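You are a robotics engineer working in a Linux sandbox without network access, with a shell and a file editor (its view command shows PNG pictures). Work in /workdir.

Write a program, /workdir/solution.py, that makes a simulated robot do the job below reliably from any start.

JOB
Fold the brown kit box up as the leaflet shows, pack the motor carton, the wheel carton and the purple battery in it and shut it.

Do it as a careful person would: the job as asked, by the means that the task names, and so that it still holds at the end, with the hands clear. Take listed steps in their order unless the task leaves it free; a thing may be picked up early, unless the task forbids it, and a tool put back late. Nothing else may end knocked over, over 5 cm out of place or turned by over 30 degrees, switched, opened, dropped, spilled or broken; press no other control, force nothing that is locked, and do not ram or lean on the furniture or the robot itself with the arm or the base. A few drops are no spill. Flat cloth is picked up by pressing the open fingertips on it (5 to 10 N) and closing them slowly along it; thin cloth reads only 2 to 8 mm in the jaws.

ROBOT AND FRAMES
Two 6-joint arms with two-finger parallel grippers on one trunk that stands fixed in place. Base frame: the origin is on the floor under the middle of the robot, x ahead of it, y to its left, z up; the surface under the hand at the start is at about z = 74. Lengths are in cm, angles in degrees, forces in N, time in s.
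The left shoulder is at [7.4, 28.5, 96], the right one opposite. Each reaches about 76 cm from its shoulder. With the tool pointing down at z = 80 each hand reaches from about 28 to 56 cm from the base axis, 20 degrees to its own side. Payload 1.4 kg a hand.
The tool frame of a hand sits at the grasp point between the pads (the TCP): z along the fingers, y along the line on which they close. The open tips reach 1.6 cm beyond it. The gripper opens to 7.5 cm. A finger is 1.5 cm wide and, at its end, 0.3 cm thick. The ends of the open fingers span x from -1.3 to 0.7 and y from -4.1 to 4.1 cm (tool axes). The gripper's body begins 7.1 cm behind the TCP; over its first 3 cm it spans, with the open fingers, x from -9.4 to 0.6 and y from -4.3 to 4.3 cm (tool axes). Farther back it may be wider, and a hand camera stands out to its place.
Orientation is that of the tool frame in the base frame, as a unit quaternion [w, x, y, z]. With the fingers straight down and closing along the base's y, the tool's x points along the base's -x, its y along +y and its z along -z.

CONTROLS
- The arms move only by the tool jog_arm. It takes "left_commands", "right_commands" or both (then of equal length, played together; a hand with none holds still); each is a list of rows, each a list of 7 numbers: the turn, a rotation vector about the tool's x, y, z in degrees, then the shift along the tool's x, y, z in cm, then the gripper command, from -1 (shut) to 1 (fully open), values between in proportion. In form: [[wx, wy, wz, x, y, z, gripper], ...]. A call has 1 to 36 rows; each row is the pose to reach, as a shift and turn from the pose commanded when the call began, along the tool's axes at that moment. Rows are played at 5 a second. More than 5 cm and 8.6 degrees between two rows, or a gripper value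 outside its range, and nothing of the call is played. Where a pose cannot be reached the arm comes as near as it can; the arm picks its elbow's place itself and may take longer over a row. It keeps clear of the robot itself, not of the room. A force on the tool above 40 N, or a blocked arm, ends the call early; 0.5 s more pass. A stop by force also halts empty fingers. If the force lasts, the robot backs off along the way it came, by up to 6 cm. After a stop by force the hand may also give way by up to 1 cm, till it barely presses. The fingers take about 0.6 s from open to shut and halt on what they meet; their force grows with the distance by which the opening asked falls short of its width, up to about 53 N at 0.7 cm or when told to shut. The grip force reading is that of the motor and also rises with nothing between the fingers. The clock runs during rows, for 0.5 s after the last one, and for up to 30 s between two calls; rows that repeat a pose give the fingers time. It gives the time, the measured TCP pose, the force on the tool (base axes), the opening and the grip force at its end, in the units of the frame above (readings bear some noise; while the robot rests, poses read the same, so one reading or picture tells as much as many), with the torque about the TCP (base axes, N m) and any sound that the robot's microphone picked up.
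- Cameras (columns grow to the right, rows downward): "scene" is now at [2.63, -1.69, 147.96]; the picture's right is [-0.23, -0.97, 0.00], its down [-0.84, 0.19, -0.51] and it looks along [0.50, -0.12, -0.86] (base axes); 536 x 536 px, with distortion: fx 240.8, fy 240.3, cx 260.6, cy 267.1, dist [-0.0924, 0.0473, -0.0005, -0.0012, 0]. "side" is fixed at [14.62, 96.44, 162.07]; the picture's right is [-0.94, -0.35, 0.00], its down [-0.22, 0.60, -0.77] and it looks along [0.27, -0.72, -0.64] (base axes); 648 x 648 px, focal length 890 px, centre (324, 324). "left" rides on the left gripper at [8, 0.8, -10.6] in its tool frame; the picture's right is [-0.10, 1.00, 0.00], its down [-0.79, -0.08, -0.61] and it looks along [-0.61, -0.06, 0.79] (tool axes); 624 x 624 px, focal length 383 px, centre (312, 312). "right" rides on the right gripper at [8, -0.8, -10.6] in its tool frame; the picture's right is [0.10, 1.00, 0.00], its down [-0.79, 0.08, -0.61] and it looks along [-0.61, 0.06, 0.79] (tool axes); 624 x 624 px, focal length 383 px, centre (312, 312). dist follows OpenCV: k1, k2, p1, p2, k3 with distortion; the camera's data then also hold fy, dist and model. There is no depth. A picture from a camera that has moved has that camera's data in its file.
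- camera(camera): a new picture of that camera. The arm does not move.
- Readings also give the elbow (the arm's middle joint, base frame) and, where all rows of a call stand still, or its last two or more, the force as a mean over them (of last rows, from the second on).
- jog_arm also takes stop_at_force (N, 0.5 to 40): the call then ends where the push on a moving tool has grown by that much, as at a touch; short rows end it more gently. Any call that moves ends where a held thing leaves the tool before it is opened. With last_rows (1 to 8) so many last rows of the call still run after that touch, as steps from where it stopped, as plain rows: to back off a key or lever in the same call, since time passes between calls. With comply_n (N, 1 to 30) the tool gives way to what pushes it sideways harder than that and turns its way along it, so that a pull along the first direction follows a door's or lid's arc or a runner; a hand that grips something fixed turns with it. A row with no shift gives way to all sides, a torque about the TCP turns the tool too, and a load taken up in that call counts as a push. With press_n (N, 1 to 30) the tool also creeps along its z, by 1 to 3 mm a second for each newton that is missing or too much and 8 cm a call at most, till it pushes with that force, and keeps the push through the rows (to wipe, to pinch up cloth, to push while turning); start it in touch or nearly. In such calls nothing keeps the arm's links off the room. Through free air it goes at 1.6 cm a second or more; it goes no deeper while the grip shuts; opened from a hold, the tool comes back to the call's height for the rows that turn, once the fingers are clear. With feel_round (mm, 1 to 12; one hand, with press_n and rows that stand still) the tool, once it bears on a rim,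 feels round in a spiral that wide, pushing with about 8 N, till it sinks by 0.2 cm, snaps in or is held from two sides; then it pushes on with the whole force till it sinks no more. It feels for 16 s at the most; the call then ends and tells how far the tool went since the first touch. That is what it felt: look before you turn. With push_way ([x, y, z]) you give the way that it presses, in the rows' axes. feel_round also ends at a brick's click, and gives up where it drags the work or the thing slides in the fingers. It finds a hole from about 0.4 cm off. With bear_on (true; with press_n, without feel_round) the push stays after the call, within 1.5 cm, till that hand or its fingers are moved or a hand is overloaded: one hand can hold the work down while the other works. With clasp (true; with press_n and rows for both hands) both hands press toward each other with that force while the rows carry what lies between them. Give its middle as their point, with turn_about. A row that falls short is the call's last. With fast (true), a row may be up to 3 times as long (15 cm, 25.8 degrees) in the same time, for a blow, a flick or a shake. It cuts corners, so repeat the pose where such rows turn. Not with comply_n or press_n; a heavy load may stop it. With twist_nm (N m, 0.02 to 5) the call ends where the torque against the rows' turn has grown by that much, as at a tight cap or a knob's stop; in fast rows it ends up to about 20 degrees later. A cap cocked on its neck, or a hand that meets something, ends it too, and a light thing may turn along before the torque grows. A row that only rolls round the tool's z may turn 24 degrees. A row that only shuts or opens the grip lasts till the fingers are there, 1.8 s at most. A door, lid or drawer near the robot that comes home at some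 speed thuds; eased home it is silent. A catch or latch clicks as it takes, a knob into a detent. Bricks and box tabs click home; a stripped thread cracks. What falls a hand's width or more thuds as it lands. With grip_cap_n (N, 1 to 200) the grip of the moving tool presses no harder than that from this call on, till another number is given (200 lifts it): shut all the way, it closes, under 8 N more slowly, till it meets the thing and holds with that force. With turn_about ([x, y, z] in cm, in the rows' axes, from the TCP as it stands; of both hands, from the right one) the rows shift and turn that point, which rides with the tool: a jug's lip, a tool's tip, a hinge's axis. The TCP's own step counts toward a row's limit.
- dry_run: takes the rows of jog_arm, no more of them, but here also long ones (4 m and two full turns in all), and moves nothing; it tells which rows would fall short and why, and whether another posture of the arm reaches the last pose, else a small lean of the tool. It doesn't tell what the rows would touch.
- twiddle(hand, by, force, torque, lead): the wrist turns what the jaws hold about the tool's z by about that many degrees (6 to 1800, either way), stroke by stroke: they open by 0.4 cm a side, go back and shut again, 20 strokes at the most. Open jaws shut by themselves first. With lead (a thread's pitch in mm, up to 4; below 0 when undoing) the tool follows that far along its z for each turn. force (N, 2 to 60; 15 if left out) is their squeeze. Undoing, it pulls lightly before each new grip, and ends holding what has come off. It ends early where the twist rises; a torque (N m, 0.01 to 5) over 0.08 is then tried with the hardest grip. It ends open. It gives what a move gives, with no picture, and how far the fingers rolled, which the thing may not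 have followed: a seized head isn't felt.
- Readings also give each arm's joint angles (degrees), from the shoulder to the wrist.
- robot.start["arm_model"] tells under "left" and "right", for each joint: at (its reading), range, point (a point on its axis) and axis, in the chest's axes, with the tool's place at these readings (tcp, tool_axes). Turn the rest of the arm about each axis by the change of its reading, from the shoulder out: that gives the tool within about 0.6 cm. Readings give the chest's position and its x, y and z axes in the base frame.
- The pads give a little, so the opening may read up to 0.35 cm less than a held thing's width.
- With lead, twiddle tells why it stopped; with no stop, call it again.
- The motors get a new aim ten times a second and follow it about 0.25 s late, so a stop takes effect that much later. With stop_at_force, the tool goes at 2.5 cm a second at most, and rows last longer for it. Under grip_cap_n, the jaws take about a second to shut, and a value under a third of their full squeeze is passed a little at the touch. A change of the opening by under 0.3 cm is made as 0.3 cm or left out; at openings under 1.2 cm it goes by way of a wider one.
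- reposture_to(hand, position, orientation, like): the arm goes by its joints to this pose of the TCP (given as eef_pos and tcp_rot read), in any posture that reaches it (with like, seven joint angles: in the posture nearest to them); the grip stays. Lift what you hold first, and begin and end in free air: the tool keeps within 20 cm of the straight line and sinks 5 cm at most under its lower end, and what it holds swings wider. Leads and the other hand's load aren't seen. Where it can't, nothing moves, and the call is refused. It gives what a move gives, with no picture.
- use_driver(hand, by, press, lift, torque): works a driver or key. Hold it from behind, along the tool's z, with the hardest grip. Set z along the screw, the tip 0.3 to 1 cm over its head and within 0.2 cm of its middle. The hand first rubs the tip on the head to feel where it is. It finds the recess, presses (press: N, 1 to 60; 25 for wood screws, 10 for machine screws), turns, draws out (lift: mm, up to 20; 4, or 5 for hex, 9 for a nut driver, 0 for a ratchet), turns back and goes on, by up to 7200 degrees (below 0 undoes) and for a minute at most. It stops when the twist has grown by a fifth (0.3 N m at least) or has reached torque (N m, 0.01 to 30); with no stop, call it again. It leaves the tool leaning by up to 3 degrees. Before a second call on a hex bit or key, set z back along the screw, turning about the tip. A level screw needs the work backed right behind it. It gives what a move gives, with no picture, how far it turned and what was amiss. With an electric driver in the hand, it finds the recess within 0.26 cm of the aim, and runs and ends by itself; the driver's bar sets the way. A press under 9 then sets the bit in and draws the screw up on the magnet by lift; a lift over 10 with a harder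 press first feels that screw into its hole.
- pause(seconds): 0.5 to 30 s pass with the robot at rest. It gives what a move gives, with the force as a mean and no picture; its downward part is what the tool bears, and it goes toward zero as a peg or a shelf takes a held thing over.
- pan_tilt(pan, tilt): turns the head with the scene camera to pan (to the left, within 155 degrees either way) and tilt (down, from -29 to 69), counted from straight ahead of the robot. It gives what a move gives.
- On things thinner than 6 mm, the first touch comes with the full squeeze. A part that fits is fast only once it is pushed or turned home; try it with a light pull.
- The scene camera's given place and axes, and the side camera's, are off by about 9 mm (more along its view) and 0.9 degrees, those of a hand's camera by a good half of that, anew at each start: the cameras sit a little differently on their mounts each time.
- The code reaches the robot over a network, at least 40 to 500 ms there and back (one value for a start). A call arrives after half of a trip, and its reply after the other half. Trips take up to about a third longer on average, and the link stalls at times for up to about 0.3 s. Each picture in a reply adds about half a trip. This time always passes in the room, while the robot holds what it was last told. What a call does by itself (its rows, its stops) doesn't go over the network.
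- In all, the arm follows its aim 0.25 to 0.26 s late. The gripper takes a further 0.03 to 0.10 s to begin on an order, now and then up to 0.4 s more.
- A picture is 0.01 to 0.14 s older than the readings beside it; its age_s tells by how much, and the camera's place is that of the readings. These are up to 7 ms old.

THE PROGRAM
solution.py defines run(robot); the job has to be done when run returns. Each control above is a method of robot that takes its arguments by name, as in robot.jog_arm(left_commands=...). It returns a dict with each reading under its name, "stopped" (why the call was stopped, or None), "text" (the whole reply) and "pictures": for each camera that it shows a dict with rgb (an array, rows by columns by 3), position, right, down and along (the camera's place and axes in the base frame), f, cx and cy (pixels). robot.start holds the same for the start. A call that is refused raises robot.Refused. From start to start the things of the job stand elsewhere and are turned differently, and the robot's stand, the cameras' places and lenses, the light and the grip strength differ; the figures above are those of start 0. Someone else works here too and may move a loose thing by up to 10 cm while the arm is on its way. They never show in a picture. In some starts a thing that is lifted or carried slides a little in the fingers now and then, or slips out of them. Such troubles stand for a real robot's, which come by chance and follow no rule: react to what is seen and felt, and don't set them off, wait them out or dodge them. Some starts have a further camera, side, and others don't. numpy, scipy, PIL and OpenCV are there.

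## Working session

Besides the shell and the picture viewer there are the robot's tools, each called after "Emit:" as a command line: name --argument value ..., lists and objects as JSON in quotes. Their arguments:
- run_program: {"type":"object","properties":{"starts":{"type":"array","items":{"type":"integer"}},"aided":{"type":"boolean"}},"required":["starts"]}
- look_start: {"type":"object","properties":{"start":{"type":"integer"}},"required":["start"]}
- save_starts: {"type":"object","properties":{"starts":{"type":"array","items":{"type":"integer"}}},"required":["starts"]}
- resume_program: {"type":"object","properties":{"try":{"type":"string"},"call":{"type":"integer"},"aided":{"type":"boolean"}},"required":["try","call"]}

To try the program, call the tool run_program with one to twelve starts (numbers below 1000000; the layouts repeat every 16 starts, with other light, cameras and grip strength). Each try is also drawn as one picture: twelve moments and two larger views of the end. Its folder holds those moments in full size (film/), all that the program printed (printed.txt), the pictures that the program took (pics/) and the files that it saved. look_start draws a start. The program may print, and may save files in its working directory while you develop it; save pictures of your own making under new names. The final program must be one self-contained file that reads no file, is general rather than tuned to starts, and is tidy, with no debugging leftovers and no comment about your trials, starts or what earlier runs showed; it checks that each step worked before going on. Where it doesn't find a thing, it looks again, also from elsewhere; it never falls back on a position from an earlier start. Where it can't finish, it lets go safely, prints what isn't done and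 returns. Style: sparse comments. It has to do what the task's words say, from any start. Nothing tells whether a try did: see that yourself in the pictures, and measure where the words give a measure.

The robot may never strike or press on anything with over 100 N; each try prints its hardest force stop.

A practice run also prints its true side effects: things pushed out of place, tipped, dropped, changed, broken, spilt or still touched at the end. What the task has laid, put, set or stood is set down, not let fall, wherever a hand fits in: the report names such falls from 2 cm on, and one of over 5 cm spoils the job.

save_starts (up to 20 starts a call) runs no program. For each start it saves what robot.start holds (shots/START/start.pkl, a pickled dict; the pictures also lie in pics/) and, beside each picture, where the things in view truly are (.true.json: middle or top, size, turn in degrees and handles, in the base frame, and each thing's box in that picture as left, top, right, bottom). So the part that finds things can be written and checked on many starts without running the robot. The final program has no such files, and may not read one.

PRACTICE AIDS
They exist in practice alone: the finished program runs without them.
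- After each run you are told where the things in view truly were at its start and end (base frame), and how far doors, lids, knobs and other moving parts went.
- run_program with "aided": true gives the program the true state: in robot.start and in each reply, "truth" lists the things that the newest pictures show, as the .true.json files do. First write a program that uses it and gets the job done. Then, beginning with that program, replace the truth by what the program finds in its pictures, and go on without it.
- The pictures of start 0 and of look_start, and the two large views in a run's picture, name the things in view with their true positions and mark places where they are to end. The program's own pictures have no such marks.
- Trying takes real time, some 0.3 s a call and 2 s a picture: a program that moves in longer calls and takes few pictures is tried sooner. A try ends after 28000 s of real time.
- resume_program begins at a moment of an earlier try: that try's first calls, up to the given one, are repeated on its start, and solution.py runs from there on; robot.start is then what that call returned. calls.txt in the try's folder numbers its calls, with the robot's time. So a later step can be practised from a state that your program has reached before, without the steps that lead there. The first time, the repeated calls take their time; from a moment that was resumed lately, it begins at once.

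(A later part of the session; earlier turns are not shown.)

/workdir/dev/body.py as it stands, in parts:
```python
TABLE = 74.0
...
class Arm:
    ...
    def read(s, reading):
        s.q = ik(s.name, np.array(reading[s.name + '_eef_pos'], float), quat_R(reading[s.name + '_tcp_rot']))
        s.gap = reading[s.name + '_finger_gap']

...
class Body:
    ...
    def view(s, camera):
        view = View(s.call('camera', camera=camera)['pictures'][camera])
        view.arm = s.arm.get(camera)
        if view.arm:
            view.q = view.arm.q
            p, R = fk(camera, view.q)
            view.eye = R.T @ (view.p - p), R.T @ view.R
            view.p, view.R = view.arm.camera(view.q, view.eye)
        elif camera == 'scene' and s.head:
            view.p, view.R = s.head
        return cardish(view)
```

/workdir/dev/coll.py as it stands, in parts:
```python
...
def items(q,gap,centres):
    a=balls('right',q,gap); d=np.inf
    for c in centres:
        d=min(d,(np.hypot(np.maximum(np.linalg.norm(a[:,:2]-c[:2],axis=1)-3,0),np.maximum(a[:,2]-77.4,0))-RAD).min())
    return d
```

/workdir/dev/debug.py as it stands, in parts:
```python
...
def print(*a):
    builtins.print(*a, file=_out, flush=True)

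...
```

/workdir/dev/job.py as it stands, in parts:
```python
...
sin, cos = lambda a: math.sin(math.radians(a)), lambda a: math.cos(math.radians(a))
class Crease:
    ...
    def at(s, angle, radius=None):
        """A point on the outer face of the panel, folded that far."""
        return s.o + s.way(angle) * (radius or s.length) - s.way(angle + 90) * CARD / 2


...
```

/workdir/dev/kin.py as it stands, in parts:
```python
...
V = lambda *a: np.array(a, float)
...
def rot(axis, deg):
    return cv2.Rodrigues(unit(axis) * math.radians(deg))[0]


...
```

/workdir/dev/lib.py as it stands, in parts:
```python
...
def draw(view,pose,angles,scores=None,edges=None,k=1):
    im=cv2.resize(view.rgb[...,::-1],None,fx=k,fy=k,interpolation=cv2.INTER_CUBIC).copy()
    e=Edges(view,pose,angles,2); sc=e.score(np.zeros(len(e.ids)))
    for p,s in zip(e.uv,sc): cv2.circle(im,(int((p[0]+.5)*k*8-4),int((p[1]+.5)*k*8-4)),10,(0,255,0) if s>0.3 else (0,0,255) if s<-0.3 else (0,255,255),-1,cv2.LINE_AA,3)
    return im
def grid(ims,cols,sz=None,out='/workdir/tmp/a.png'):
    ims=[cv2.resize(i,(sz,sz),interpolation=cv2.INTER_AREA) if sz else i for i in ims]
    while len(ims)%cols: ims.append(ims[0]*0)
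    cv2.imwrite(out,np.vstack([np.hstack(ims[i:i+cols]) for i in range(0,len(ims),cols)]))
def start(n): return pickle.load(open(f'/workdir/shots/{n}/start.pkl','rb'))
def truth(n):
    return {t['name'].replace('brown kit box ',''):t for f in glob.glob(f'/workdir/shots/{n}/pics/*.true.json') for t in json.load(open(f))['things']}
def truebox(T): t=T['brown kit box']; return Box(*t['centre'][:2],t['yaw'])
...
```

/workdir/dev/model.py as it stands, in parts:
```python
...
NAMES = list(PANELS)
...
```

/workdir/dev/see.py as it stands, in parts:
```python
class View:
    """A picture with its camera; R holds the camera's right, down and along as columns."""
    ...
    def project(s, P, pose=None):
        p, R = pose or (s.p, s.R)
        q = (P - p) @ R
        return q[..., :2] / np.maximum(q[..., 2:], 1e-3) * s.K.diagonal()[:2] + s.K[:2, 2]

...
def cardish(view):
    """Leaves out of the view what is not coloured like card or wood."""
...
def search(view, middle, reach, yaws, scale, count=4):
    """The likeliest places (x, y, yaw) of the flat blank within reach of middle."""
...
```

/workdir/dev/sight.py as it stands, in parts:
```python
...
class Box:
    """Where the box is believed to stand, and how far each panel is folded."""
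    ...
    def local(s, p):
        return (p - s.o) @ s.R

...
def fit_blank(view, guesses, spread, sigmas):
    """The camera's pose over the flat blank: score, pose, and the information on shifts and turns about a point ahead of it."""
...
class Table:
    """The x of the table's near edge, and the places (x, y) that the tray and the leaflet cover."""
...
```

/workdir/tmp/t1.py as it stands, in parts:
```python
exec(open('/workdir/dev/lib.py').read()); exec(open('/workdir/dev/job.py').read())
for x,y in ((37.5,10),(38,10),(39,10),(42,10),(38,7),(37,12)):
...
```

Emit:
run_program --starts '[11,0,8]' --aided true

```text
start 11: the program ran to its end; ended at 308 s after 160 calls; force stops 0; side effects: none; picture: runs/105_start11/film.png
truly, at the start (base frame, cm): brown kit box middle [38.7, 5.2, 74.1], turned 9.0 degrees; motor carton middle [48.6, -21.8, 75.9], turned -85.0 degrees; brown kit box inside top [38.7, 5.4, 74.3], turned 9.0 degrees; wheel carton middle [41.2, -22.2, 75.6], turned -85.0 degrees; purple battery middle [33.7, -22.6, 75.2], turned -90.0 degrees; blue parts tray middle [41.2, -22.2, 74.6], turned -87.0 degrees; brown kit box inner wall middle [41.3, -11.1, 74.1], turned to 0.0 degrees (shut 90.0, open 0.0); brown kit box left side middle [27.3, 3.4, 74.1], turned to 0.0 degrees (shut 90.0, open 0.0); brown kit box left front ear middle [29.0, -7.7, 74.1], turned to -0.0 degrees (shut 90.0, open 0.0); brown kit box wall top middle [40.9, -8.4, 74.1], turned to -0.0 degrees (shut 90.0, open 0.0); brown kit box front wall middle [40.4, -5.7, 74.1], turned to -0.0 degrees (shut 90.0, open 0.0); brown kit box left back ear middle [25.6, 14.3, 74.1], turned to 0.0 degrees (shut 90.0, open 0.0); brown kit box back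 wall middle [37.0, 16.2, 74.1], turned to -0.0 degrees (shut 90.0, open 0.0); brown kit box right front ear middle [51.9, -4.1, 74.1], turned to -0.0 degrees (shut 90.0, open 0.0); brown kit box left lid wing middle [24.9, 25.3, 74.1], turned to 0.0 degrees (shut 90.0, open 0.0); brown kit box right side middle [50.1, 7.0, 74.1], turned to 0.0 degrees (shut 90.0, open 0.0)
truly, at the end (base frame, cm): brown kit box middle [38.0, 10.5, 74.1], turned 5.0 degrees; motor carton middle [48.6, -21.8, 75.9], turned -85.0 degrees; brown kit box inside top [38.0, 10.7, 74.3], turned 5.0 degrees; wheel carton middle [41.2, -22.2, 75.6], turned -85.0 degrees; purple battery middle [33.7, -22.6, 75.2], turned -90.0 degrees; brown kit box lid middle [36.1, 32.0, 74.2], turned to -0.2 degrees (shut 90.0, open 0.0); brown kit box wall top middle [39.1, -3.3, 74.2], turned to -0.0 degrees (shut 90.0, open 0.0); brown kit box left front ear middle [27.6, -1.7, 75.0], turned to 1.1 degrees (shut 90.0, open 0.0); brown kit box inner wall middle [39.4, -6.0, 74.3], turned to -0.0 degrees (shut 90.0, open 0.0); brown kit box front wall middle [38.9, -0.6, 74.2], turned to 0.8 degrees (shut 90.0, open 0.0); brown kit box back wall middle [37.0, 21.5, 74.2], turned to 0.1 degrees (shut 90.0, open 0.0); brown kit box left lid wing middle [25.6, 31.5, 74.2], turned to 1.4 degrees (shut 90.0, open 0.0); brown kit box right back ear middle [46.8, 22.2, 76.5], turned to 10.5 degrees (shut 90.0, open 0.0); brown kit box left back ear middle [25.7, 20.5, 75.0], turned to 0.7 degrees (shut 90.0, open 0.0); brown kit box right front ear middle [49.1, 0.1, 76.3], turned to -0.1 degrees (shut 90.0, open 0.0); brown kit box lid flap middle [35.3, 42.1, 74.2], turned to 0.2 degrees (shut 90.0, open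 0.0)
truly, parts that move: brown kit box inner wall turns from 90 (shut) to 0 (open) degrees: 0 at the start, 0 to 0 on the way, -0 at the end; brown kit box left side turns from 90 (shut) to 0 (open) degrees: 0 at the start, 0 to 59 on the way, 20.3 at the end; brown kit box left front ear turns from 90 (shut) to 0 (open) degrees: -0 at the start, -0 to 3.4 on the way, 1.1 at the end; brown kit box wall top turns from 90 (shut) to 0 (open) degrees: -0 at the start, -0 to -0 on the way, -0 at the end; brown kit box front wall turns from 90 (shut) to 0 (open) degrees: -0 at the start, -0 to 2.4 on the way, 0.8 at the end; brown kit box left back ear turns from 90 (shut) to 0 (open) degrees: 0 at the start, 0 to 0.8 on the way, 0.7 at the end; brown kit box back wall turns from 90 (shut) to 0 (open) degrees: -0 at the start, -1.6 to 3.9 on the way, 0.1 at the end; brown kit box right front ear turns from 90 (shut) to 0 (open) degrees: -0 at the start, -0.1 to 0.3 on the way, -0.1 at the end

start 0: the program ran to its end; ended at 675 s after 316 calls; force stops 0; side effects: none; picture: runs/105_start0/film.png
truly, at the start (base frame, cm): brown kit box middle [47.5, 4.8, 74.1], turned 3.0 degrees; motor carton middle [43.5, -32.7, 75.9], turned 139.0 degrees; brown kit box inside top [47.5, 5.0, 74.3], turned 3.0 degrees; wheel carton middle [48.7, -27.3, 75.6], turned 139.0 degrees; purple battery middle [53.9, -21.9, 75.2], turned 134.0 degrees; brown kit box left side middle [35.9, 4.3, 74.1], turned to 0.0 degrees (shut 90.0, open 0.0); brown kit box left front ear middle [36.5, -6.9, 74.1], turned to -0.0 degrees (shut 90.0, open 0.0); brown kit box left back ear middle [35.5, 15.3, 74.1], turned to 0.0 degrees (shut 90.0, open 0.0); blue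 parts tray middle [48.7, -27.3, 74.6], turned 137.0 degrees; brown kit box inner wall middle [48.2, -11.7, 74.1], turned to 0.0 degrees (shut 90.0, open 0.0); brown kit box wall top middle [48.1, -9.0, 74.1], turned to -0.0 degrees (shut 90.0, open 0.0); brown kit box front wall middle [48.0, -6.2, 74.1], turned to -0.0 degrees (shut 90.0, open 0.0); brown kit box back wall middle [47.0, 15.9, 74.1], turned to -0.0 degrees (shut 90.0, open 0.0); brown kit box left lid wing middle [36.0, 26.3, 74.1], turned to 0.0 degrees (shut 90.0, open 0.0); brown kit box lid middle [46.5, 26.4, 74.1], turned to 0.0 degrees (shut 90.0, open 0.0); brown kit box right side middle [59.0, 5.3, 74.1], turned to 0.0 degrees (shut 90.0, open 0.0)
truly, at the end (base frame, cm): brown kit box middle [40.3, 12.4, 74.1], turned -5.0 degrees; motor carton middle [43.5, -32.7, 75.9], turned 139.0 degrees; brown kit box inside top [40.3, 12.6, 74.3], turned -5.0 degrees; wheel carton middle [48.7, -27.3, 75.6], turned 139.0 degrees; purple battery middle [53.9, -21.9, 75.2], turned 134.0 degrees; brown kit box inner wall middle [39.3, 1.6, 80.9], turned to 1.3 degrees (shut 90.0, open 0.0); brown kit box wall top middle [39.3, 1.0, 78.3], turned to 50.3 degrees (shut 90.0, open 0.0); brown kit box front wall middle [39.4, 2.4, 76.1], turned to 52.7 degrees (shut 90.0, open 0.0); brown kit box left front ear middle [33.3, 4.7, 76.6], turned to 88.7 degrees (shut 90.0, open 0.0); brown kit box left back ear middle [30.5, 23.9, 76.5], turned to -36.9 degrees (shut 90.0, open 0.0); brown kit box right front ear middle [47.2, 3.6, 77.6], turned to 92.8 degrees (shut 90.0, open 0.0); brown kit box lid middle [42.3, 34.0, 74.2], turned to -0.1 degrees (shut 90.0, open 0.0); brown kit box left lid wing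 middle [31.8, 35.3, 74.2], turned to 1.1 degrees (shut 90.0, open 0.0); brown kit box back wall middle [41.4, 23.5, 74.2], turned to 0.1 degrees (shut 90.0, open 0.0); brown kit box right back ear middle [51.1, 22.4, 76.5], turned to 12.1 degrees (shut 90.0, open 0.0); brown kit box left side middle [31.2, 13.3, 76.6], turned to 88.7 degrees (shut 90.0, open 0.0)
truly, parts that move: brown kit box left side turns from 90 (shut) to 0 (open) degrees: 0 at the start, 0 to 152.4 on the way, 88.7 at the end; brown kit box left front ear turns from 90 (shut) to 0 (open) degrees: -0 at the start, -56.9 to 167.2 on the way, 88.7 at the end; brown kit box left back ear turns from 90 (shut) to 0 (open) degrees: 0 at the start, -56.9 to 0.2 on the way, -36.9 at the end; brown kit box inner wall turns from 90 (shut) to 0 (open) degrees: 0 at the start, -1.4 to 9.6 on the way, 1.3 at the end; brown kit box wall top turns from 90 (shut) to 0 (open) degrees: -0 at the start, -0 to 86.8 on the way, 50.3 at the end; brown kit box front wall turns from 90 (shut) to 0 (open) degrees: -0 at the start, -0.1 to 91.7 on the way, 52.7 at the end; brown kit box back wall turns from 90 (shut) to 0 (open) degrees: -0 at the start, -2 to 13.3 on the way, 0.1 at the end; brown kit box left lid wing turns from 90 (shut) to 0 (open) degrees: 0 at the start, 0 to 1.4 on the way, 1.1 at the end

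start 8: the program ran to its end; ended at 282 s after 142 calls; force stops 0; side effects: none; picture: runs/105_start8/film.png
truly, at the start (base frame, cm): brown kit box middle [34.3, 9.9, 74.1], turned 4.0 degrees; motor carton middle [51.2, -14.2, 75.9], turned -49.0 degrees; brown kit box inside top [34.3, 10.0, 74.3], turned 4.0 degrees; wheel carton middle [45.4, -18.9, 75.6], turned -49.0 degrees; purple battery middle [39.5, -23.6, 75.2], turned -54.0 degrees; brown kit box front wall middle [35.0, -1.2, 74.1], turned to -0.0 degrees (shut 90.0, open 0.0); brown kit box left side middle [22.7, 9.1, 74.1], turned to 0.0 degrees (shut 90.0, open 0.0); brown kit box back wall middle [33.6, 20.9, 74.1], turned to -0.0 degrees (shut 90.0, open 0.0); brown kit box wall top middle [35.2, -3.9, 74.1], turned to -0.0 degrees (shut 90.0, open 0.0); brown kit box right side middle [45.8, 10.6, 74.1], turned to 0.0 degrees (shut 90.0, open 0.0); brown kit box left front ear middle [23.5, -2.1, 74.1], turned to -0.0 degrees (shut 90.0, open 0.0); brown kit box inner wall middle [35.3, -6.6, 74.1], turned to 0.0 degrees (shut 90.0, open 0.0); brown kit box left back ear middle [22.0, 20.1, 74.1], turned to 0.0 degrees (shut 90.0, open 0.0); brown kit box right front ear middle [46.5, -0.6, 74.1], turned to -0.0 degrees (shut 90.0, open 0.0); brown kit box right back ear middle [45.1, 21.6, 74.1], turned to 0.0 degrees (shut 90.0, open 0.0); blue parts tray middle [45.4, -18.9, 74.6], turned -51.0 degrees
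truly, at the end (base frame, cm): brown kit box middle [34.3, 14.9, 74.1], turned 1.0 degrees; motor carton middle [51.2, -14.2, 75.9], turned -49.0 degrees; brown kit box inside top [34.3, 15.1, 74.3], turned 1.0 degrees; wheel carton middle [45.4, -18.9, 75.6], turned -49.0 degrees; purple battery middle [39.5, -23.6, 75.2], turned -54.0 degrees; brown kit box inner wall middle [34.5, -1.6, 74.2], turned to -0.0 degrees (shut 90.0, open 0.0); brown kit box wall top middle [34.5, 1.1, 74.2], turned to 0.0 degrees (shut 90.0, open 0.0); brown kit box lid middle [34.0, 36.6, 74.1], turned to 0.0 degrees (shut 90.0, open 0.0); brown kit box front wall middle [34.4, 3.9, 74.2], turned to 0.0 degrees (shut 90.0, open 0.0); brown kit box back wall middle [34.1, 26.0, 74.1], turned to -0.0 degrees (shut 90.0, open 0.0); brown kit box left lid wing middle [23.4, 36.7, 74.2], turned to 0.3 degrees (shut 90.0, open 0.0); brown kit box left front ear middle [22.9, 3.5, 74.2], turned to 0.1 degrees (shut 90.0, open 0.0); brown kit box right front ear middle [45.2, 3.9, 75.9], turned to 0.0 degrees (shut 90.0, open 0.0); brown kit box right back ear middle [44.4, 26.0, 76.4], turned to 14.9 degrees (shut 90.0, open 0.0); brown kit box left back ear middle [22.6, 25.8, 74.2], turned to 0.2 degrees (shut 90.0, open 0.0); brown kit box lid flap middle [33.8, 46.7, 74.2], turned to 0.5 degrees (shut 90.0, open 0.0)
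truly, parts that move: brown kit box front wall turns from 90 (shut) to 0 (open) degrees: -0 at the start, -0 to 0.1 on the way, 0 at the end; brown kit box left side turns from 90 (shut) to 0 (open) degrees: 0 at the start, 0 to 0.5 on the way, 0.5 at the end; brown kit box back wall turns from 90 (shut) to 0 (open) degrees: -0 at the start, -0 to 0.1 on the way, -0 at the end; brown kit box wall top turns from 90 (shut) to 0 (open) degrees: -0 at the start, -0 to -0 on the way, 0 at the end; brown kit box right side turns from 90 (shut) to 0 (open) degrees: 0 at the start, 0 to 84.8 on the way, 46.7 at the end; brown kit box left front ear turns from 90 (shut) to 0 (open) degrees: -0 at the start, -0 to 0.1 on the way, 0.1 at the end; brown kit box inner wall turns from 90 (shut) to 0 (open) degrees: 0 at the start, 0 to 0 on the way, -0 at the end; brown kit box left back ear turns from 90 (shut) to 0 (open) degrees: 0 at the start, 0 to 0.2 on the way, 0.2 at the end
```

```bash
cd /workdir; for n in 11 8; do echo "=== $n"; cut -c1-200 runs/105_start$n/out.txt | grep -v '^left [0-9]\|^right [0-9]'; done
```

```text
=== 11
scene [40.13  7.58  8.45] [40.14  7.59  8.55] [37.77  4.96  8.5 ]
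edge 20.5 far 58.5 [array([-0.5, -0.5,  1.1,  0.6, -2. , -0.3]), array([-0.6,  0.5,  0.2,  2.5,  0.9,  2.2])]
[30 78s] cal: box 1.0 0.1 0.1 y1 t0 | 
## 30 drag [38.5 12.   0. ]
[38 97s] look: box 1.5 -1.2 0.1 y2 t0 | 
## 38 start far side
[40 104s] landed: box 0.0 0.0 0.1 y0 t0 |  | l 14.2,11.1,0.0 e -0.1,-0.1,0.0 F -0,0,-2 g 5.0/0
[41 108s] ear: box 0.0 0.0 0.1 y0 t0 | RBE 12 | l 12.6,10.0,3.4 e -0.7,-0.2,-0.5 F 1,0,-0 g 5.0/0
[42 110s] again: box 0.0 0.0 0.1 y0 t0 | RBE 10 | l 13.6,11.1,0.0 e -0.7,-0.1,0.0 F 0,0,-2 g 5.0/0
[43 116s] start: box 0.0 0.0 0.1 y0 t0 | LBE 1 RS 15 RBE 17 | l 12.8,10.4,4.6 e 0.0,-0.0,0.3 F 0,-0,-2 g 5.0/0
[51 124s] look: box 0.0 0.0 0.2 y0 t0 | LBE 1
## 51 raise side right
[54 136s] sweep: box 0.0 0.0 0.1 y0 t0 | LBE 1 RS 85 RBE 17 | l 9.1,2.5,3.8 e 0.4,0.0,0.2 F -1,-0,-0 g 2.4/1
[62 144s] look: box 0.0 0.0 0.1 y0 t0 | LBE 1 RBE 17
## 62 start near side
[66 158s] pinched: box -0.2 -0.1 0.1 y1 t0 | LBE 1 RS 87 RBE 3 | l 8.2,7.7,3.1 e -0.9,-0.2,0.7 F 1,-0,-6 g 0.3/24
[69 168s] tilted: box -5.1 -0.6 8.9 y-5 t62 | FW 2 BW -45 LID 11 LS 59 LFE 3 LBE 1 RS 54 RBE 5 | l -2.8,6.7,20.0 e 1.0,-1.2,0.6 F -2,2,1 g 0.3/24 | r -11.3,-2.6,1.1 e -0.4,0.4,0.8 F 2,1,-20 g 0.0/41
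[72 176s] down: box 0.2 -0.2 0.2 y0 t0 | FW 1 LS 26 LFE 1 LBE 1 RS 89 RBE 3 | l 8.7,7.8,3.0 e -0.5,-0.1,0.6 F 0,0,-1 g 0.3/24 | r -12.9,-5.8,5.2 e 0.1,0.1,-0.1 F -0,-0,0 g 0.0/41
[79 182s] look: box -1.6 -0.4 0.2 y2 t0 | FW 1 LFE 1 LLW 1 RBE 11
## 79 raise side left
[82 194s] sweep: box 0.2 0.1 0.1 y0 t0 | FW 1 LS 20 LFE 1 LBE 1 RS 50 RBE 11 | r -7.8,-2.3,3.7 e 0.9,0.2,0.1 F -2,-2,4 g 2.4/0
[90 202s] look: box 0.2 0.1 0.1 y0 t0 | FW 1 LFE 1 LBE 1 LLW 1 RBE 11
## 90 press side right
[101 223s] look: box -0.6 0.1 0.1 y1 t0 | FW 1 LFE 1 LBE 1 LLW 1 RBE 10
## 101 press side left
[112 244s] look: box 0.0 0.0 0.1 y0 t0 | FW 1 LFE 1 LBE 1 LLW 1 RBE 10
## 112 fold front ear left
[116 253s] pinched: box 0.0 0.0 0.1 y0 t0 | FW 1 LS 20 LFE 1 LBE 1 LLW 1 RS 64 RBE 10 | l -9.8,6.0,2.1 e -0.3,0.5,-0.4 F -1,0,1 g 0.0/41
fold front ear left: the left side was missed
[124 260s] look: box 0.0 0.0 0.1 y0 t0 | FW 1 LFE 1 LBE 1 LLW 1 RBE 10
## 124 fold front ear left
[128 269s] pinched: box 0.0 0.0 0.1 y0 t0 | FW 1 LS 20 LFE 1 LBE 1 LLW 1 RS 64 RBE 10 | l -10.1,6.1,1.9 e -0.6,0.6,-0.5 F -1,1,2 g 0.0/40
fold front ear left: the left side was missed
[136 275s] look: box 0.0 0.0 0.1 y0 t0 | FW 1 LFE 1 LBE 1 LLW 1 RBE 10
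## 136 fold front ear left
[140 284s] pinched: box 0.0 0.0 0.1 y0 t0 | FW 1 LS 20 LFE 1 LBE 1 LLW 1 RS 64 RBE 10 | l -9.8,5.9,2.1 e -0.3,0.4,-0.3 F -1,1,2 g 0.0/41
fold front ear left: the left side was missed
[148 291s] look: box 0.0 0.0 0.1 y0 t0 | FW 1 LFE 1 LBE 1 LLW 1 RBE 10
## 148 fold front ear left
[152 300s] pinched: box 0.0 0.0 0.1 y0 t0 | FW 1 LS 20 LFE 1 LBE 1 LLW 1 RS 64 RBE 10 | l -10.0,6.0,1.9 e -0.5,0.5,-0.5 F -1,1,3 g 0.0/40
fold front ear left: the left side was missed
[160 307s] look: box 0.0 0.0 0.1 y0 t0 | FW 1 LFE 1 LBE 1 LLW 1 RBE 10
FAILED could not fold front ear left ['exp:1626', 'proceed:1466']
[160 307s] at failure: box 0.0 0.0 0.1 y0 t0 | FW 1 LFE 1 LBE 1 LLW 1 RBE 10 | l -2.4,19.2,19.9 e -0.1,-0.0,-0.1 F 0,0,-0 g 7.5/0 | r -5.2,-14.4,19.8 e 0.1,0.2,-0.2 F -0,-0,0 g 7.5/0
=== 8
scene [36.15  9.9   4.2 ] [36.16  9.9   4.17] [32.35  9.91  4.14]
edge 18.0 far 49.5 [array([-0.4,  0.3,  0.7,  3.4, -0.9, -2.3]), array([ 1.4,  0.2,  0.3,  2.8,  2.7, -0.3])]
[30 83s] cal: box 1.9 -0.2 0.1 y-0 t0 | 
## 30 drag [34.  14.5  0. ]
[38 101s] look: box 2.6 -0.6 0.1 y0 t0 | 
## 38 drag [34.  14.5  0. ]
[46 118s] look: box 0.6 -0.1 0.2 y0 t0 | 
## 46 start far side
[48 125s] landed: box 0.0 0.0 0.1 y0 t0 |  | l 14.4,11.3,0.3 e 0.1,0.0,0.3 F -0,-0,-3 g 5.0/0
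   !! 49 the left forearm leant on something, up to 5 N
[49 130s] ear: box 0.0 0.0 0.1 y0 t0 | RBE 14 | l 12.3,10.2,3.5 e -0.9,0.0,-0.5 F 1,-0,0 g 5.0/0
   !! 50 the left forearm leant on something, up to 6 N
[50 132s] again: box 0.0 0.0 0.1 y0 t0 | RBE 14 | l 14.6,11.2,0.4 e 0.3,0.0,0.4 F 0,-0,-4 g 5.0/0
   !! 51 the left forearm leant on something, up to 6 N
[51 138s] start: box 0.0 0.0 0.1 y0 t0 | RS 12 RBE 20 | l 12.4,10.6,4.6 e -0.4,0.2,0.2 F 1,-1,-1 g 5.0/0
[59 146s] look: box 0.0 0.0 0.1 y0 t0 | 
## 59 raise side right
[62 159s] sweep: box 0.0 0.0 0.1 y1 t0 | RS 73 RBE 20 | l 8.9,2.7,3.7 e 0.2,0.2,0.1 F 1,-1,-2 g 2.4/1
[70 167s] look: box 0.0 0.1 0.1 y1 t0 | RBE 20
## 70 start near side
[74 178s] pinched: box -0.3 -0.1 0.1 y0 t0 | RS 84 RBE 8 | l 7.2,7.9,3.3 e -2.0,0.0,0.9 F 3,-1,-9 g 0.2/58
   !! 77 right hand out of reach, approached as far as the arm can: row 1 (row 1: the arm would meet the robot's body; short by 0.5 cm and 1.0 degrees)
start near side: a move fell short
   !! 78 right hand out of reach, approached as far as the arm can: row 3 (row 3: the arm would meet the robot's body; short by 1.9 cm and 0.0 degrees)
[86 190s] look: box -0.5 -0.3 0.1 y0 t0 | RBE 15
## 86 start near side
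[93 209s] pinched: box -0.3 0.1 0.1 y-1 t0 | RS 68 RBE 15 | l 8.5,7.9,3.0 e -0.6,-0.0,0.5 F 1,-0,-6 g 0.8/10
start near side: the right side was missed
[101 215s] look: box -1.0 0.2 0.2 y1 t0 | RBE 15
## 101 start near side
   !! 104 stopped in row 6 (left hand): the held thing left the tool; the commanded pose is now the measured one
[109 235s] pinched: box -0.3 0.1 0.1 y-1 t0 | RS 70 RBE 15 | l 8.4,7.9,3.0 e -0.8,0.0,0.5 F 2,-0,-6 g 0.7/12
start near side: the right side was missed
[117 241s] look: box -0.8 0.1 0.2 y0 t0 | RBE 15
## 117 start near side
   !! 120 stopped in row 6 (left hand): the held thing left the tool; the commanded pose is now the measured one
[125 256s] pinched: box -0.3 0.1 0.1 y0 t0 | RS 77 RBE 15 | l 7.7,7.9,3.2 e -1.4,0.0,0.7 F 2,-1,-8 g 0.5/18
   !! 126 right hand out of reach, approached as far as the arm can: row 7 (row 7: the arm would meet the robot's body; short by 2.7 cm and 5.0 degrees)
start near side: a move fell short
[134 264s] look: box -1.1 0.2 0.2 y1 t0 | RBE 15
## 134 drag [34.  14.5  0. ]
[142 281s] look: box 0.3 0.4 0.1 y1 t0 | RBE 15
FAILED could not start near side ['exp:1626', 'proceed:1466']
[142 281s] at failure: box 0.0 0.0 0.1 y0 t0 | RBE 15 | l -3.8,18.7,19.9 e 0.2,0.0,-0.1 F -0,-0,1 g 7.5/0 | r -4.5,-15.3,19.9 e 0.1,-0.0,-0.1 F -0,0,1 g 7.5/0
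```

```bash
cd /workdir; cut -c1-200 runs/105_start0/out.txt | grep -v '^left [0-9]\|^right [0-9]'
```

```text
scene [47.91  5.6   2.47] [47.92  5.6   2.5 ] [47.06  5.4   3.97]
edge 26.0 far 67.0 [array([-2.5,  0.1,  0.8,  2. , -2. ,  6.5]), array([ 1. , -0.5,  1.2, -1.7,  0.6,  0.3])]
[30 99s] cal: box 0.4 -0.6 0.1 y-1 t0 | 
## 30 drag [38.5 12.   0. ]
[38 117s] look: box 2.5 -1.5 0.2 y1 t0 | 
## 38 drag [38.5 12.   0. ]
[46 134s] look: box 1.0 -0.2 0.2 y1 t0 | 
## 46 start far side
[48 141s] landed: box 0.0 0.0 0.1 y0 t0 |  | l 14.1,11.3,-0.2 e -0.2,0.0,-0.2 F -0,0,-1 g 5.0/0
[49 146s] ear: box 0.0 0.0 0.1 y0 t0 | RBE 17 | l 12.4,10.2,3.4 e -0.8,-0.0,-0.6 F 1,0,-0 g 5.0/0
[50 148s] again: box 0.0 0.0 0.1 y0 t0 | RBE 11 | l 13.9,11.1,-0.2 e -0.4,-0.1,-0.2 F 0,0,-1 g 5.0/0
[51 154s] start: box 0.0 0.0 0.1 y0 t0 | RS 20 RBE 23 | l 12.8,10.6,4.6 e -0.0,0.2,0.3 F 0,-0,-1 g 5.0/0
[59 162s] look: box 0.0 0.0 0.1 y0 t0 | RBE 23
## 59 raise side right
[62 175s] sweep: box 0.0 0.0 0.1 y0 t0 | RS 78 RBE 23 | l 9.8,2.4,4.2 e 1.1,-0.1,0.6 F -0,-0,-2 g 2.4/1
[70 183s] look: box 0.0 0.1 0.1 y0 t0 | RBE 23
## 70 start near side
[77 201s] pinched: box -2.0 0.2 0.1 y-2 t0 | RS 64 RBE 23 | l 8.3,7.7,3.3 e -0.9,-0.2,0.9 F 1,-0,-6 g 0.7/26
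start near side: the right side was missed
   !! 78 right hand out of reach, approached as far as the arm can: row 5 (row 5: joint 4 at its end (1 is at the shoulder); short by 2.2 cm and 0.0 degrees)
[85 208s] look: box -2.5 0.3 0.2 y-1 t0 | RBE 23
## 85 drag [39.5 12.   0. ]
[93 225s] look: box -0.3 0.1 0.2 y-1 t0 | RBE 23
## 93 start near side
[100 243s] pinched: box -0.9 0.3 0.1 y-2 t0 | RS 79 RBE 23 | l 8.3,7.7,3.0 e -0.9,-0.2,0.5 F 1,0,-5 g 0.5/10
start near side: the right side was missed
   !! 101 right hand out of reach, approached as far as the arm can: row 4 (row 4: joint 4 at its end (1 is at the shoulder); short by 0.5 cm and 0.0 degrees)
[109 250s] look: box -2.1 0.4 0.2 y-1 t0 | RBE 23
## 109 drag [39.5 12.   0. ]
[117 267s] look: box -0.1 0.2 0.2 y-1 t0 | RBE 23
## 117 start near side
[124 285s] pinched: box -0.9 0.2 0.1 y-2 t0 | RS 72 RBE 23 | l 8.7,7.7,2.9 e -0.5,-0.2,0.4 F 1,0,-3 g 0.8/7
start near side: the right side was missed
   !! 125 right hand out of reach, approached as far as the arm can: row 4 (row 4: joint 4 at its end (1 is at the shoulder); short by 0.5 cm and 0.0 degrees)
[133 292s] look: box -2.1 0.3 0.2 y0 t0 | RBE 23
## 133 drag [39.5 12.   0. ]
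[141 309s] look: box 0.0 0.2 0.2 y-2 t0 | RBE 23
## 141 start near side
[145 318s] pinched: box -0.6 0.3 0.1 y-2 t0 | RS 85 RBE 23 | l 8.2,7.7,2.8 e -1.0,-0.2,0.3 F 1,0,-3 g 0.3/12
[148 328s] tilted: box -5.7 0.1 9.0 y-8 t63 | FW 2 BW -45 LID 5 LS 59 LFE 3 RS 52 RBE 23 | l -3.2,7.0,19.8 e 0.6,-0.9,0.4 F -2,2,1 g 0.3/9 | r -11.2,-2.8,1.2 e -0.3,0.2,0.9 F 1,1,-20 g 0.0/41
[151 336s] down: box 0.2 0.1 0.2 y-2 t0 | FW 1 LS 27 LFE 1 RS 89 RBE 23 | l 8.7,7.9,2.7 e -0.4,0.0,0.3 F 0,-0,-0 g 0.3/9 | r -12.8,-6.1,5.2 e -0.0,-0.0,-0.1 F 0,0,-1 g 0.0/41
[158 342s] look: box -1.7 0.0 0.2 y0 t0 | FW 1 LFE 1 LLW 1 RFE -1 RBE 23
## 158 raise side left
[161 354s] sweep: box 0.1 -0.2 0.1 y0 t0 | FW 1 LS 85 LFE 1 RS 49 RFE -1 RBE 23 | r -9.6,-2.9,2.9 e -0.9,-0.4,-0.7 F 1,-1,2 g 2.4/1
[169 363s] look: box 0.3 -0.1 0.1 y1 t0 | LS 57 LFE 1 LLW 1 RFE -1 RBE 23
## 169 press side right
[180 384s] look: box -0.7 0.1 0.2 y1 t0 | FW 1 LFE 1 LLW 1 RFE -1 RBE 12
## 180 drag [39.5 12.   0. ]
[188 400s] look: box 0.2 0.1 0.2 y-2 t0 | LFE 1 LLW 1 RFE -1 RBE 12
## 188 press side left
[199 422s] look: box 0.4 0.0 0.2 y1 t0 | LS 82 LFE -19 LBE -19 LLW 1 RFE -1 RBE 12
## 199 press side left
[210 443s] look: box 0.2 0.1 0.2 y0 t0 | LS 90 LFE -37 LBE -37 LLW 1 RFE -1 RBE 12
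## 210 fold front ear left
[214 452s] pinched: box 0.0 -0.3 0.2 y-2 t0 | LS 83 LFE -36 LBE -37 LLW 1 RS 62 RBE 12 | l -10.2,5.6,2.0 e -0.7,0.1,-0.4 F 0,0,-1 g 0.2/53
[217 462s] ear: box 0.4 0.0 0.2 y-1 t0 | LS 82 LFE 167 LBE -37 LLW 1 RS 62 RFE -1 | r -8.2,-4.1,2.6 e -0.6,0.3,0.4 F -0,1,-3 g 0.0/41
[226 473s] look: box 1.1 -0.4 0.2 y-2 t0 | LS 90 LFE 89 LBE -37 LLW 1 RFE -1 RBE 12
## 226 fold front ear right
[230 483s] pinched: box -0.5 0.1 0.1 y-1 t0 | LS 90 LFE 89 LBE -37 RS 80 RFE -1 RBE 12 | l 8.4,5.3,3.1 e -1.1,-0.2,0.7 F 2,-0,-5 g 0.2/53
[233 492s] ear: box -0.5 -0.0 0.1 y-1 t0 | LS 90 LFE 89 RS 80 RFE 172 RBE 12 | r 8.0,-4.7,2.8 e 0.4,-0.3,0.6 F 1,1,-1 g 0.0/41
[242 504s] look: box -0.7 0.1 0.2 y-1 t0 | LS 90 LFE 89 LBE -37 LLW 1 RFE 93 RBE 12
## 242 start front
[246 513s] pinched: box 0.1 0.1 0.2 y-2 t0 | LS 89 LFE 88 LBE -37 RS 89 RFE 93 RBE 12 | l 8.6,5.2,2.6 e -0.6,-0.3,0.1 F 1,0,-4 g 0.2/53
[249 522s] tilted: box 0.0 -1.7 5.6 y-2 t38 | FW 36 WT 3 BW -2 LID -1 LS 89 LFE 88 RS 89 RFE 92 RBE 12 | l 8.7,1.0,10.7 e -0.5,-0.0,0.0 F 1,0,1 g 0.2/53 | r 1.8,-12.0,0.5 e -0.2,0.0,0.2 F 0,1,-15 g 0.
[252 530s] down: box 0.3 0.3 0.2 y-1 t0 | FW 15 WT 1 LS 89 LFE 88 RS 89 RFE 92 RBE 12 | l 8.7,5.7,2.6 e -0.4,0.2,0.1 F 0,-1,-3 g 0.2/53 | r 2.4,-17.0,8.4 e 0.0,-0.0,0.1 F 0,0,-1 g 0.0/36
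[259 537s] look: box -0.4 0.3 0.2 y-1 t0 | FW 15 WT 1 LS 89 LFE 88 LBE -37 LLW 1 RFE 92 RBE 12
## 259 roll front
[264 558s] low: box -0.0 0.1 0.1 y0 t0 | FW 92 WT 81 IW 10 LS 89 LFE 123 LBE -37 RS 90 RFE 157 RBE 12 | r 0.5,-6.3,5.3 e 0.5,1.1,4.8 F 0,2,-21 g 3.3/30
[265 560s] shut: box -0.0 0.2 0.1 y0 t0 | FW 90 WT 84 IW 1 LS 89 LFE 90 LBE -37 RS 81 RFE 143 RBE 12 | r 0.8,-6.9,5.7 e 0.8,1.4,5.2 F 1,2,-16 g 0.0/40
[266 563s] seat: box -0.0 0.2 0.1 y0 t0 | FW 91 WT 86 IW -1 LS 89 LFE 90 LBE -37 RS 82 RFE 144 RBE 12 | r 0.8,-6.8,5.9 e 0.8,1.5,5.4 F 1,2,-26 g 0.0/41
[274 575s] look: box -0.0 0.2 0.1 y0 t0 | FW 52 WT 49 IW 1 LBE -37 LLW 1 RBE 12
## 274 roll front
[278 591s] low: box 0.0 0.0 0.1 y0 t0 | FW 92 WT 83 IW 5 LS 88 LFE 127 LBE -37 RS 86 RFE 152 RBE 12 | r 0.0,-6.4,5.5 e 0.0,1.0,5.0 F 1,2,-20 g 2.9/5
[279 593s] shut: box 0.0 0.0 0.1 y0 t0 | FW 90 WT 85 IW 1 LS 88 LFE 97 LBE -37 RS 82 RFE 145 RBE 12 | r 0.4,-6.8,5.7 e 0.4,1.5,5.2 F 1,1,-15 g 0.0/37
[280 596s] seat: box 0.0 0.0 0.1 y0 t0 | FW 91 WT 86 LS 89 LFE 98 LBE -37 RS 84 RFE 148 RBE 12 | r 0.4,-6.7,5.9 e 0.4,1.6,5.4 F 1,2,-26 g 0.0/37
[288 608s] look: box 0.0 0.0 0.1 y0 t0 | FW 53 WT 50 IW 1 LBE -37 LLW 1 RBE 12
## 288 roll front
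[292 624s] low: box 0.0 0.0 0.1 y0 t0 | FW 92 WT 84 IW 5 LS 88 LFE 125 LBE -37 RS 87 RFE 152 RBE 12 | r 0.1,-6.5,5.5 e 0.1,0.9,5.0 F 1,2,-21 g 3.0/8
[293 626s] shut: box 0.0 0.0 0.1 y0 t0 | FW 90 WT 86 IW 1 LS 88 LFE 96 LBE -37 RS 82 RFE 145 RBE 12 | r 0.5,-6.9,5.7 e 0.5,1.4,5.2 F 1,2,-17 g 0.0/40
[294 629s] seat: box 0.0 0.0 0.1 y0 t0 | FW 91 WT 87 LS 89 LFE 97 LBE -37 RS 84 RFE 147 RBE 12 | r 0.5,-6.7,5.9 e 0.5,1.6,5.4 F 1,2,-27 g 0.0/41
[302 641s] look: box 0.0 0.0 0.1 y0 t0 | FW 53 WT 50 IW 1 LBE -37 LLW 1 RBE 12
## 302 roll front
[306 657s] low: box 0.0 0.0 0.1 y0 t0 | FW 92 WT 83 IW 5 LS 88 LFE 122 LBE -37 RS 86 RFE 152 RBE 12 | r 0.2,-6.5,5.5 e 0.2,0.9,5.0 F 1,2,-20 g 3.0/9
[307 659s] shut: box 0.0 0.0 0.1 y0 t0 | FW 90 WT 85 IW 1 LS 88 LFE 98 LBE -37 RS 82 RFE 144 RBE 12 | r 0.6,-6.8,5.7 e 0.6,1.5,5.2 F 1,2,-17 g 0.0/36
[308 662s] seat: box 0.0 0.0 0.1 y0 t0 | FW 91 WT 86 LS 88 LFE 99 LBE -37 RS 83 RFE 146 RBE 12 | r 0.6,-6.6,5.9 e 0.6,1.7,5.4 F 1,2,-27 g 0.0/35
[316 674s] look: box 0.0 0.0 0.1 y0 t0 | FW 53 WT 50 IW 1 LBE -37 LLW 1 RBE 12
FAILED could not roll front ['exp:1626', 'proceed:1466']
[316 674s] at failure: box 0.0 0.0 0.1 y0 t0 | FW 53 WT 50 IW 1 LS 89 LFE 89 LBE -37 LLW 1 RFE 93 RBE 12 | l -5.6,18.6,19.9 e 0.1,0.0,-0.1 F -0,-0,0 g 7.5/0 | r -2.5,-15.3,20.0 e 0.1,0.0,-0.0 F -0,0,-
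```

```bash
cd /workdir; for n in 11 8 0; do grep '^left [0-9m]\|^right [0-9m]' runs/105_start$n/out.txt | cut -c1-200 | sed -n '1p;5,6p;11,12p'; done; python3 - <<'E'
import pickle
L,P,K=pickle.load(open('/workdir/runs/105_start0/log.pkl','rb'))
print(len(P),len(K)); k=K[10]; print(k.keys(),k['step'],list(k['truth']))
print(P[k['pics'][0]]['pic'].keys())
print(k['truth']['left front ear'])
E
python3 - <<'E'
import json
d=json.load(open('/workdir/shots/11/pics/000_scene.true.json')); print(d.keys(), len(d['things']))
E
du -sh runs; df -h /workdir | tail -1
```

```text
left 136 1.2 rms 0.32 [-2.4  1.  -0.3  1.3 -1.4 -2.2] [-0.15 -0.07 -0.11 -0.05  0.05  0.06] [38.39  6.61  8.71]
left 120 1.08 rms 0.69 [-1.  -0.2  0.8  0.6 -2.  -0.3] [-0.42 -0.36  0.4  -0.16  0.21  0.07] [38.07  5.3   9.04]
left 127 1.04 rms 0.66 [-0.9 -0.5  1.1  0.5 -2.  -0.2] [-0.5  -0.33  0.46 -0.21  0.28  0.07] [38.01  5.21  9.06]
right 154 1.28 rms 0.78 [-0.6  0.6  0.1  2.7  0.9  2. ] [ 0.53 -0.4   0.02  0.15  0.02  0.12] [37.78  4.98  8.51]
right 143 1.21 rms 0.78 [-0.6  0.5  0.2  2.5  0.9  2.2] [ 0.52 -0.48  0.03  0.19  0.01  0.06] [37.77  4.96  8.5 ]
left 144 1.3 rms 0.44 [-0.1  1.4 -0.6  3.4 -1.9 -1.9] [-0.13 -0.14 -0.17 -0.09  0.07  0.07] [33.2   9.4   4.55]
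left 158 1.46 rms 0.72 [-0.9  0.4  0.9  3.2 -0.8 -2.4] [ 0.24  0.03  0.02 -0.47  0.65  0.04] [32.37 10.25  4.37]
left 228 1.24 rms 0.74 [-1.1  0.2  0.8  3.4 -0.8 -2.7] [ 0.16 -0.08  0.15 -0.48  0.66 -0.05] [32.48 10.32  4.35]
right 188 1.43 rms 0.82 [ 1.5  0.   0.2  2.9  2.7 -0.3] [ 0.11  0.24  0.24  0.68 -0.03 -0.06] [32.35  9.96  4.11]
right 167 1.49 rms 0.83 [ 1.4  0.2  0.3  2.8  2.7 -0.3] [-0.01  0.18  0.13  0.71 -0.01 -0.21] [32.35  9.91  4.14]
left 140 1.19 rms 0.41 [-3.   0.4 -0.2  3.3 -1.6  4.6] [-0.01 -0.17 -0.12 -0.05  0.02 -0.04] [45.99  5.38  2.6 ]
left 146 1.21 rms 0.6 [-1.3  0.4  0.3  2.1 -2.1  6.4] [-0.38 -0.39 -0.41  0.04  0.08 -0.02] [46.58  4.45  2.87]
left 158 1.42 rms 0.66 [-1.1  0.1  0.7  1.9 -2.   6.8] [-0.44 -0.2  -0.34  0.14  0.04  0.1 ] [46.49  4.34  2.92]
right 165 1.5 rms 0.8 [ 0.9 -0.3  1.3 -1.9  0.5  0.1] [-0.69 -0.07  0.56  0.31  0.56  0.02] [47.01  5.26  3.92]
right 260 1.53 rms 0.84 [ 1.  -0.5  1.2 -1.7  0.6  0.3] [-0.67 -0.14  0.79  0.33  0.65 -0.12] [47.06  5.4   3.97]
106 23
dict_keys(['kind', 'step', 'call', 'pics', 'box', 'items', 'truth']) start near side ['brown kit box', 'motor carton', 'inside', 'wheel carton', 'purple battery', 'left front ear', 'left back ear', 'inner wall', 'wall top', 'front wall', 'back wall', 'left lid wing', 'lid', 'lid flap', 'right front ear', 'right back ear']
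dict_keys(['position', 'right', 'down', 'along', 'f', 'cx', 'cy', 'age_s', 'rgb'])
{'name': 'brown kit box left front ear', 'centre': [26.1, 1.5, 75.3], 'handles': [[26.9, -0.8, 74.9]], 'moves': 'turns', 'axis': [-0.89, 0.04, 0.45], 'pivot': [26.1, 4.4, 75.3], 'now': 1.1, 'shut_open': [90.0, 0.0]}
dict_keys(['time_s', 'things']) 16
1.6G	runs
/dev/vda        252G  3.4G   78G   5% /
```

```bash
cd /workdir; cat > tmp/t2.py <<'E'
exec(open('/workdir/dev/lib.py').read())
ims=[]
for n in (4,8,9,13,2,10):
    S=start(n); v=View(S['pictures']['scene']); T=truth(n); b=truebox(T)
    v=cardish(v)
    fit=fit_blank(v,[b.place+ (1,0,0)]+search(v, V(42, 8, TABLE), 26, np.arange(-180, 180, 2), 3),V(3,3,1,.7,.7,3),(2,1.5,1,1)); p,R=fit[1]; v.p,v.R=b.at(p),b.R@R
    gx,gy=np.meshgrid(np.arange(80,10,-1/6),np.arange(55,-45,-1/6),indexing='ij')
    P=np.stack([gx,gy,gx*0+TABLE],-1); uv=v.project(P).astype(np.float32)
    im=cv2.remap(v.rgb[...,::-1],uv,None,cv2.INTER_CUBIC).copy()
    for x in range(20,80,10): cv2.line(im,(0,(80-x)*6),(12,(80-x)*6),(0,0,255),1); cv2.putText(im,str(x),(14,(80-x)*6+4),0,.4,(0,0,255))
    for y in range(-40,55,10): cv2.line(im,((55-y)*6,0),((55-y)*6,10),(0,0,255),1); cv2.putText(im,str(y),((55-y)*6-6,22),0,.4,(0,0,255))
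    t=Table(v,b)
    for q in t.things: cv2.circle(im,(int((55-q[1])*6),int((80-q[0])*6)),0,(255,0,255))
    cv2.line(im,(0,int((80-t.edge)*6)),(600,int((80-t.edge)*6)),(0,255,0))
    cv2.putText(im,str(n),(540,400),0,1,(0,0,255),2)
    ims.append(im)
grid(ims,2)
E
python3 tmp/t2.py
```

```text
(no output)
```

View /workdir/tmp/a.png

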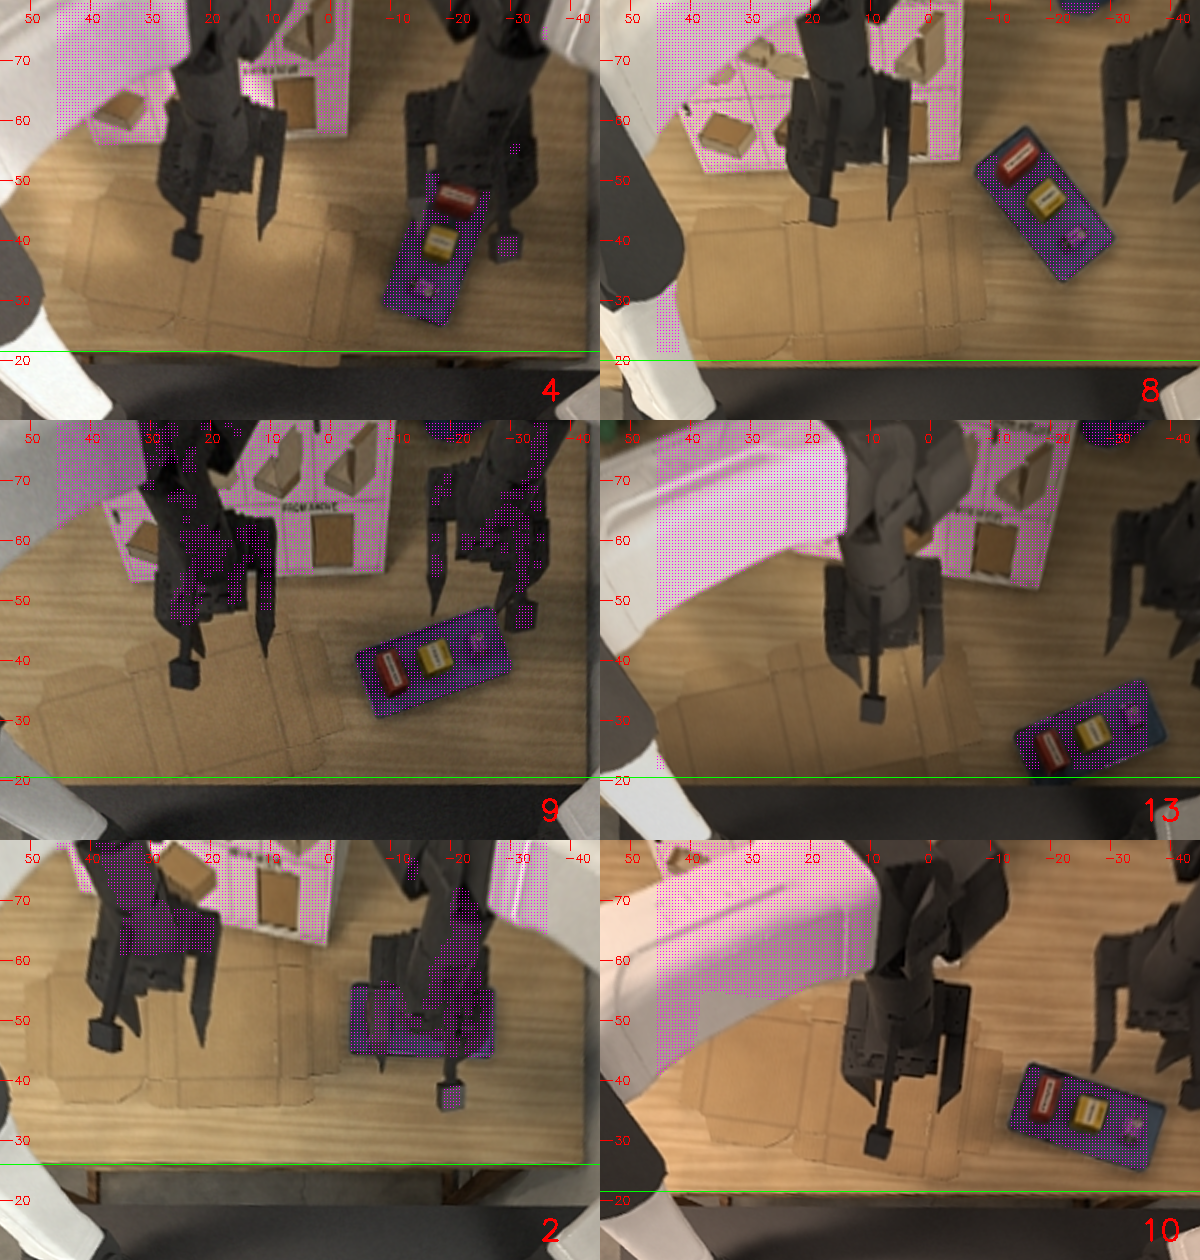

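```bash
cd /workdir; cat >> dev/lib.py <<'E'
def fill(T):
    """True angles of all panels, with parents derived from their children."""
    t=T['brown kit box']; tilt=t['tilt'] if t['tilt']>1.5 else 0
    c,s=math.cos(math.radians(tilt)),math.sin(math.radians(tilt))
    b=Box(*(V(*t['centre'])+rot(Z,t['yaw'])@V(0,8.8*(1-c)+0.15*s,0))[:2],t['yaw'],tilt); A={}
    for n in NAMES[1:]:
        if n in T and 'now' in T[n]: A[n]=T[n]['now']
    for side,sg in (('left',-1),('right',1)):
        for e in (' front ear',' back ear'):
            if side+' side' not in A and side+e in T:
                q=b.local(V(*T[side+e]['pivot'])); a=V(*T[side+e]['axis'])@b.R; a*=np.sign(a[0]*(q[0]-sg*9.15)+a[2]*(q[2]-0.15))
                A[side+' side']=math.degrees(math.atan2(a[2],sg*a[0]))
    return b,A
def looks(run):
    L,P,K=pickle.load(open(glob.glob(f'/workdir/runs/{run}*')[0]+'/log.pkl','rb')); out=[]
    for k in K:
        views={}
        for i in k['pics']:
            v=View(P[i]['pic']); v.p,v.R=P[i]['pose']; v.arms=P[i]['arms']; views[P[i]['cam']]=v
        box=Box(0,0,0); vars(box).update(k['box']); out.append(dict(k,views=views,box=box))
    return out
E
cat > tmp/t3.py <<'E'
exec(open('/workdir/dev/lib.py').read())
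K=looks('105_start0'); ims=[]
for i in (2,13,19):
    k=K[i]; b,A=fill(k['truth']); print(k['step'],b.place,{n:round(a) for n,a in A.items()})
    for c in ('left','right','scene'):
        v=cardish(k['views'][c]); pose=(b.local(v.p),b.R.T@v.R)
        ims.append(cv2.resize(draw(v,pose,{**k['box'].angles,**A}),(560,560)))
grid(ims,3)
E
python3 tmp/t3.py
```

```text
start far side [39.5 11.8  1. ] {'front wall': 0, 'wall top': 0, 'inner wall': 0, 'back wall': 0, 'lid': 0, 'lid flap': 0, 'left front ear': 0, 'left back ear': 0, 'left lid wing': 0, 'right back ear': 23, 'right lid wing': 0, 'left side': 0, 'right side': 20}
drag [39.7 12.1 -2. ] {'front wall': 0, 'wall top': 0, 'inner wall': 0, 'back wall': 0, 'lid': 0, 'lid flap': 0, 'left front ear': 1, 'left back ear': 0, 'left lid wing': 1, 'right front ear': -1, 'right back ear': 12, 'left side': 56, 'right side': 62}
roll front [40.3 12.4 -5. ] {'front wall': 52, 'wall top': 49, 'inner wall': 1, 'back wall': 0, 'lid': 0, 'left side': 89, 'left front ear': 89, 'left back ear': -37, 'left lid wing': 1, 'right front ear': 93, 'right back ear': 12, 'right side': 63}
```

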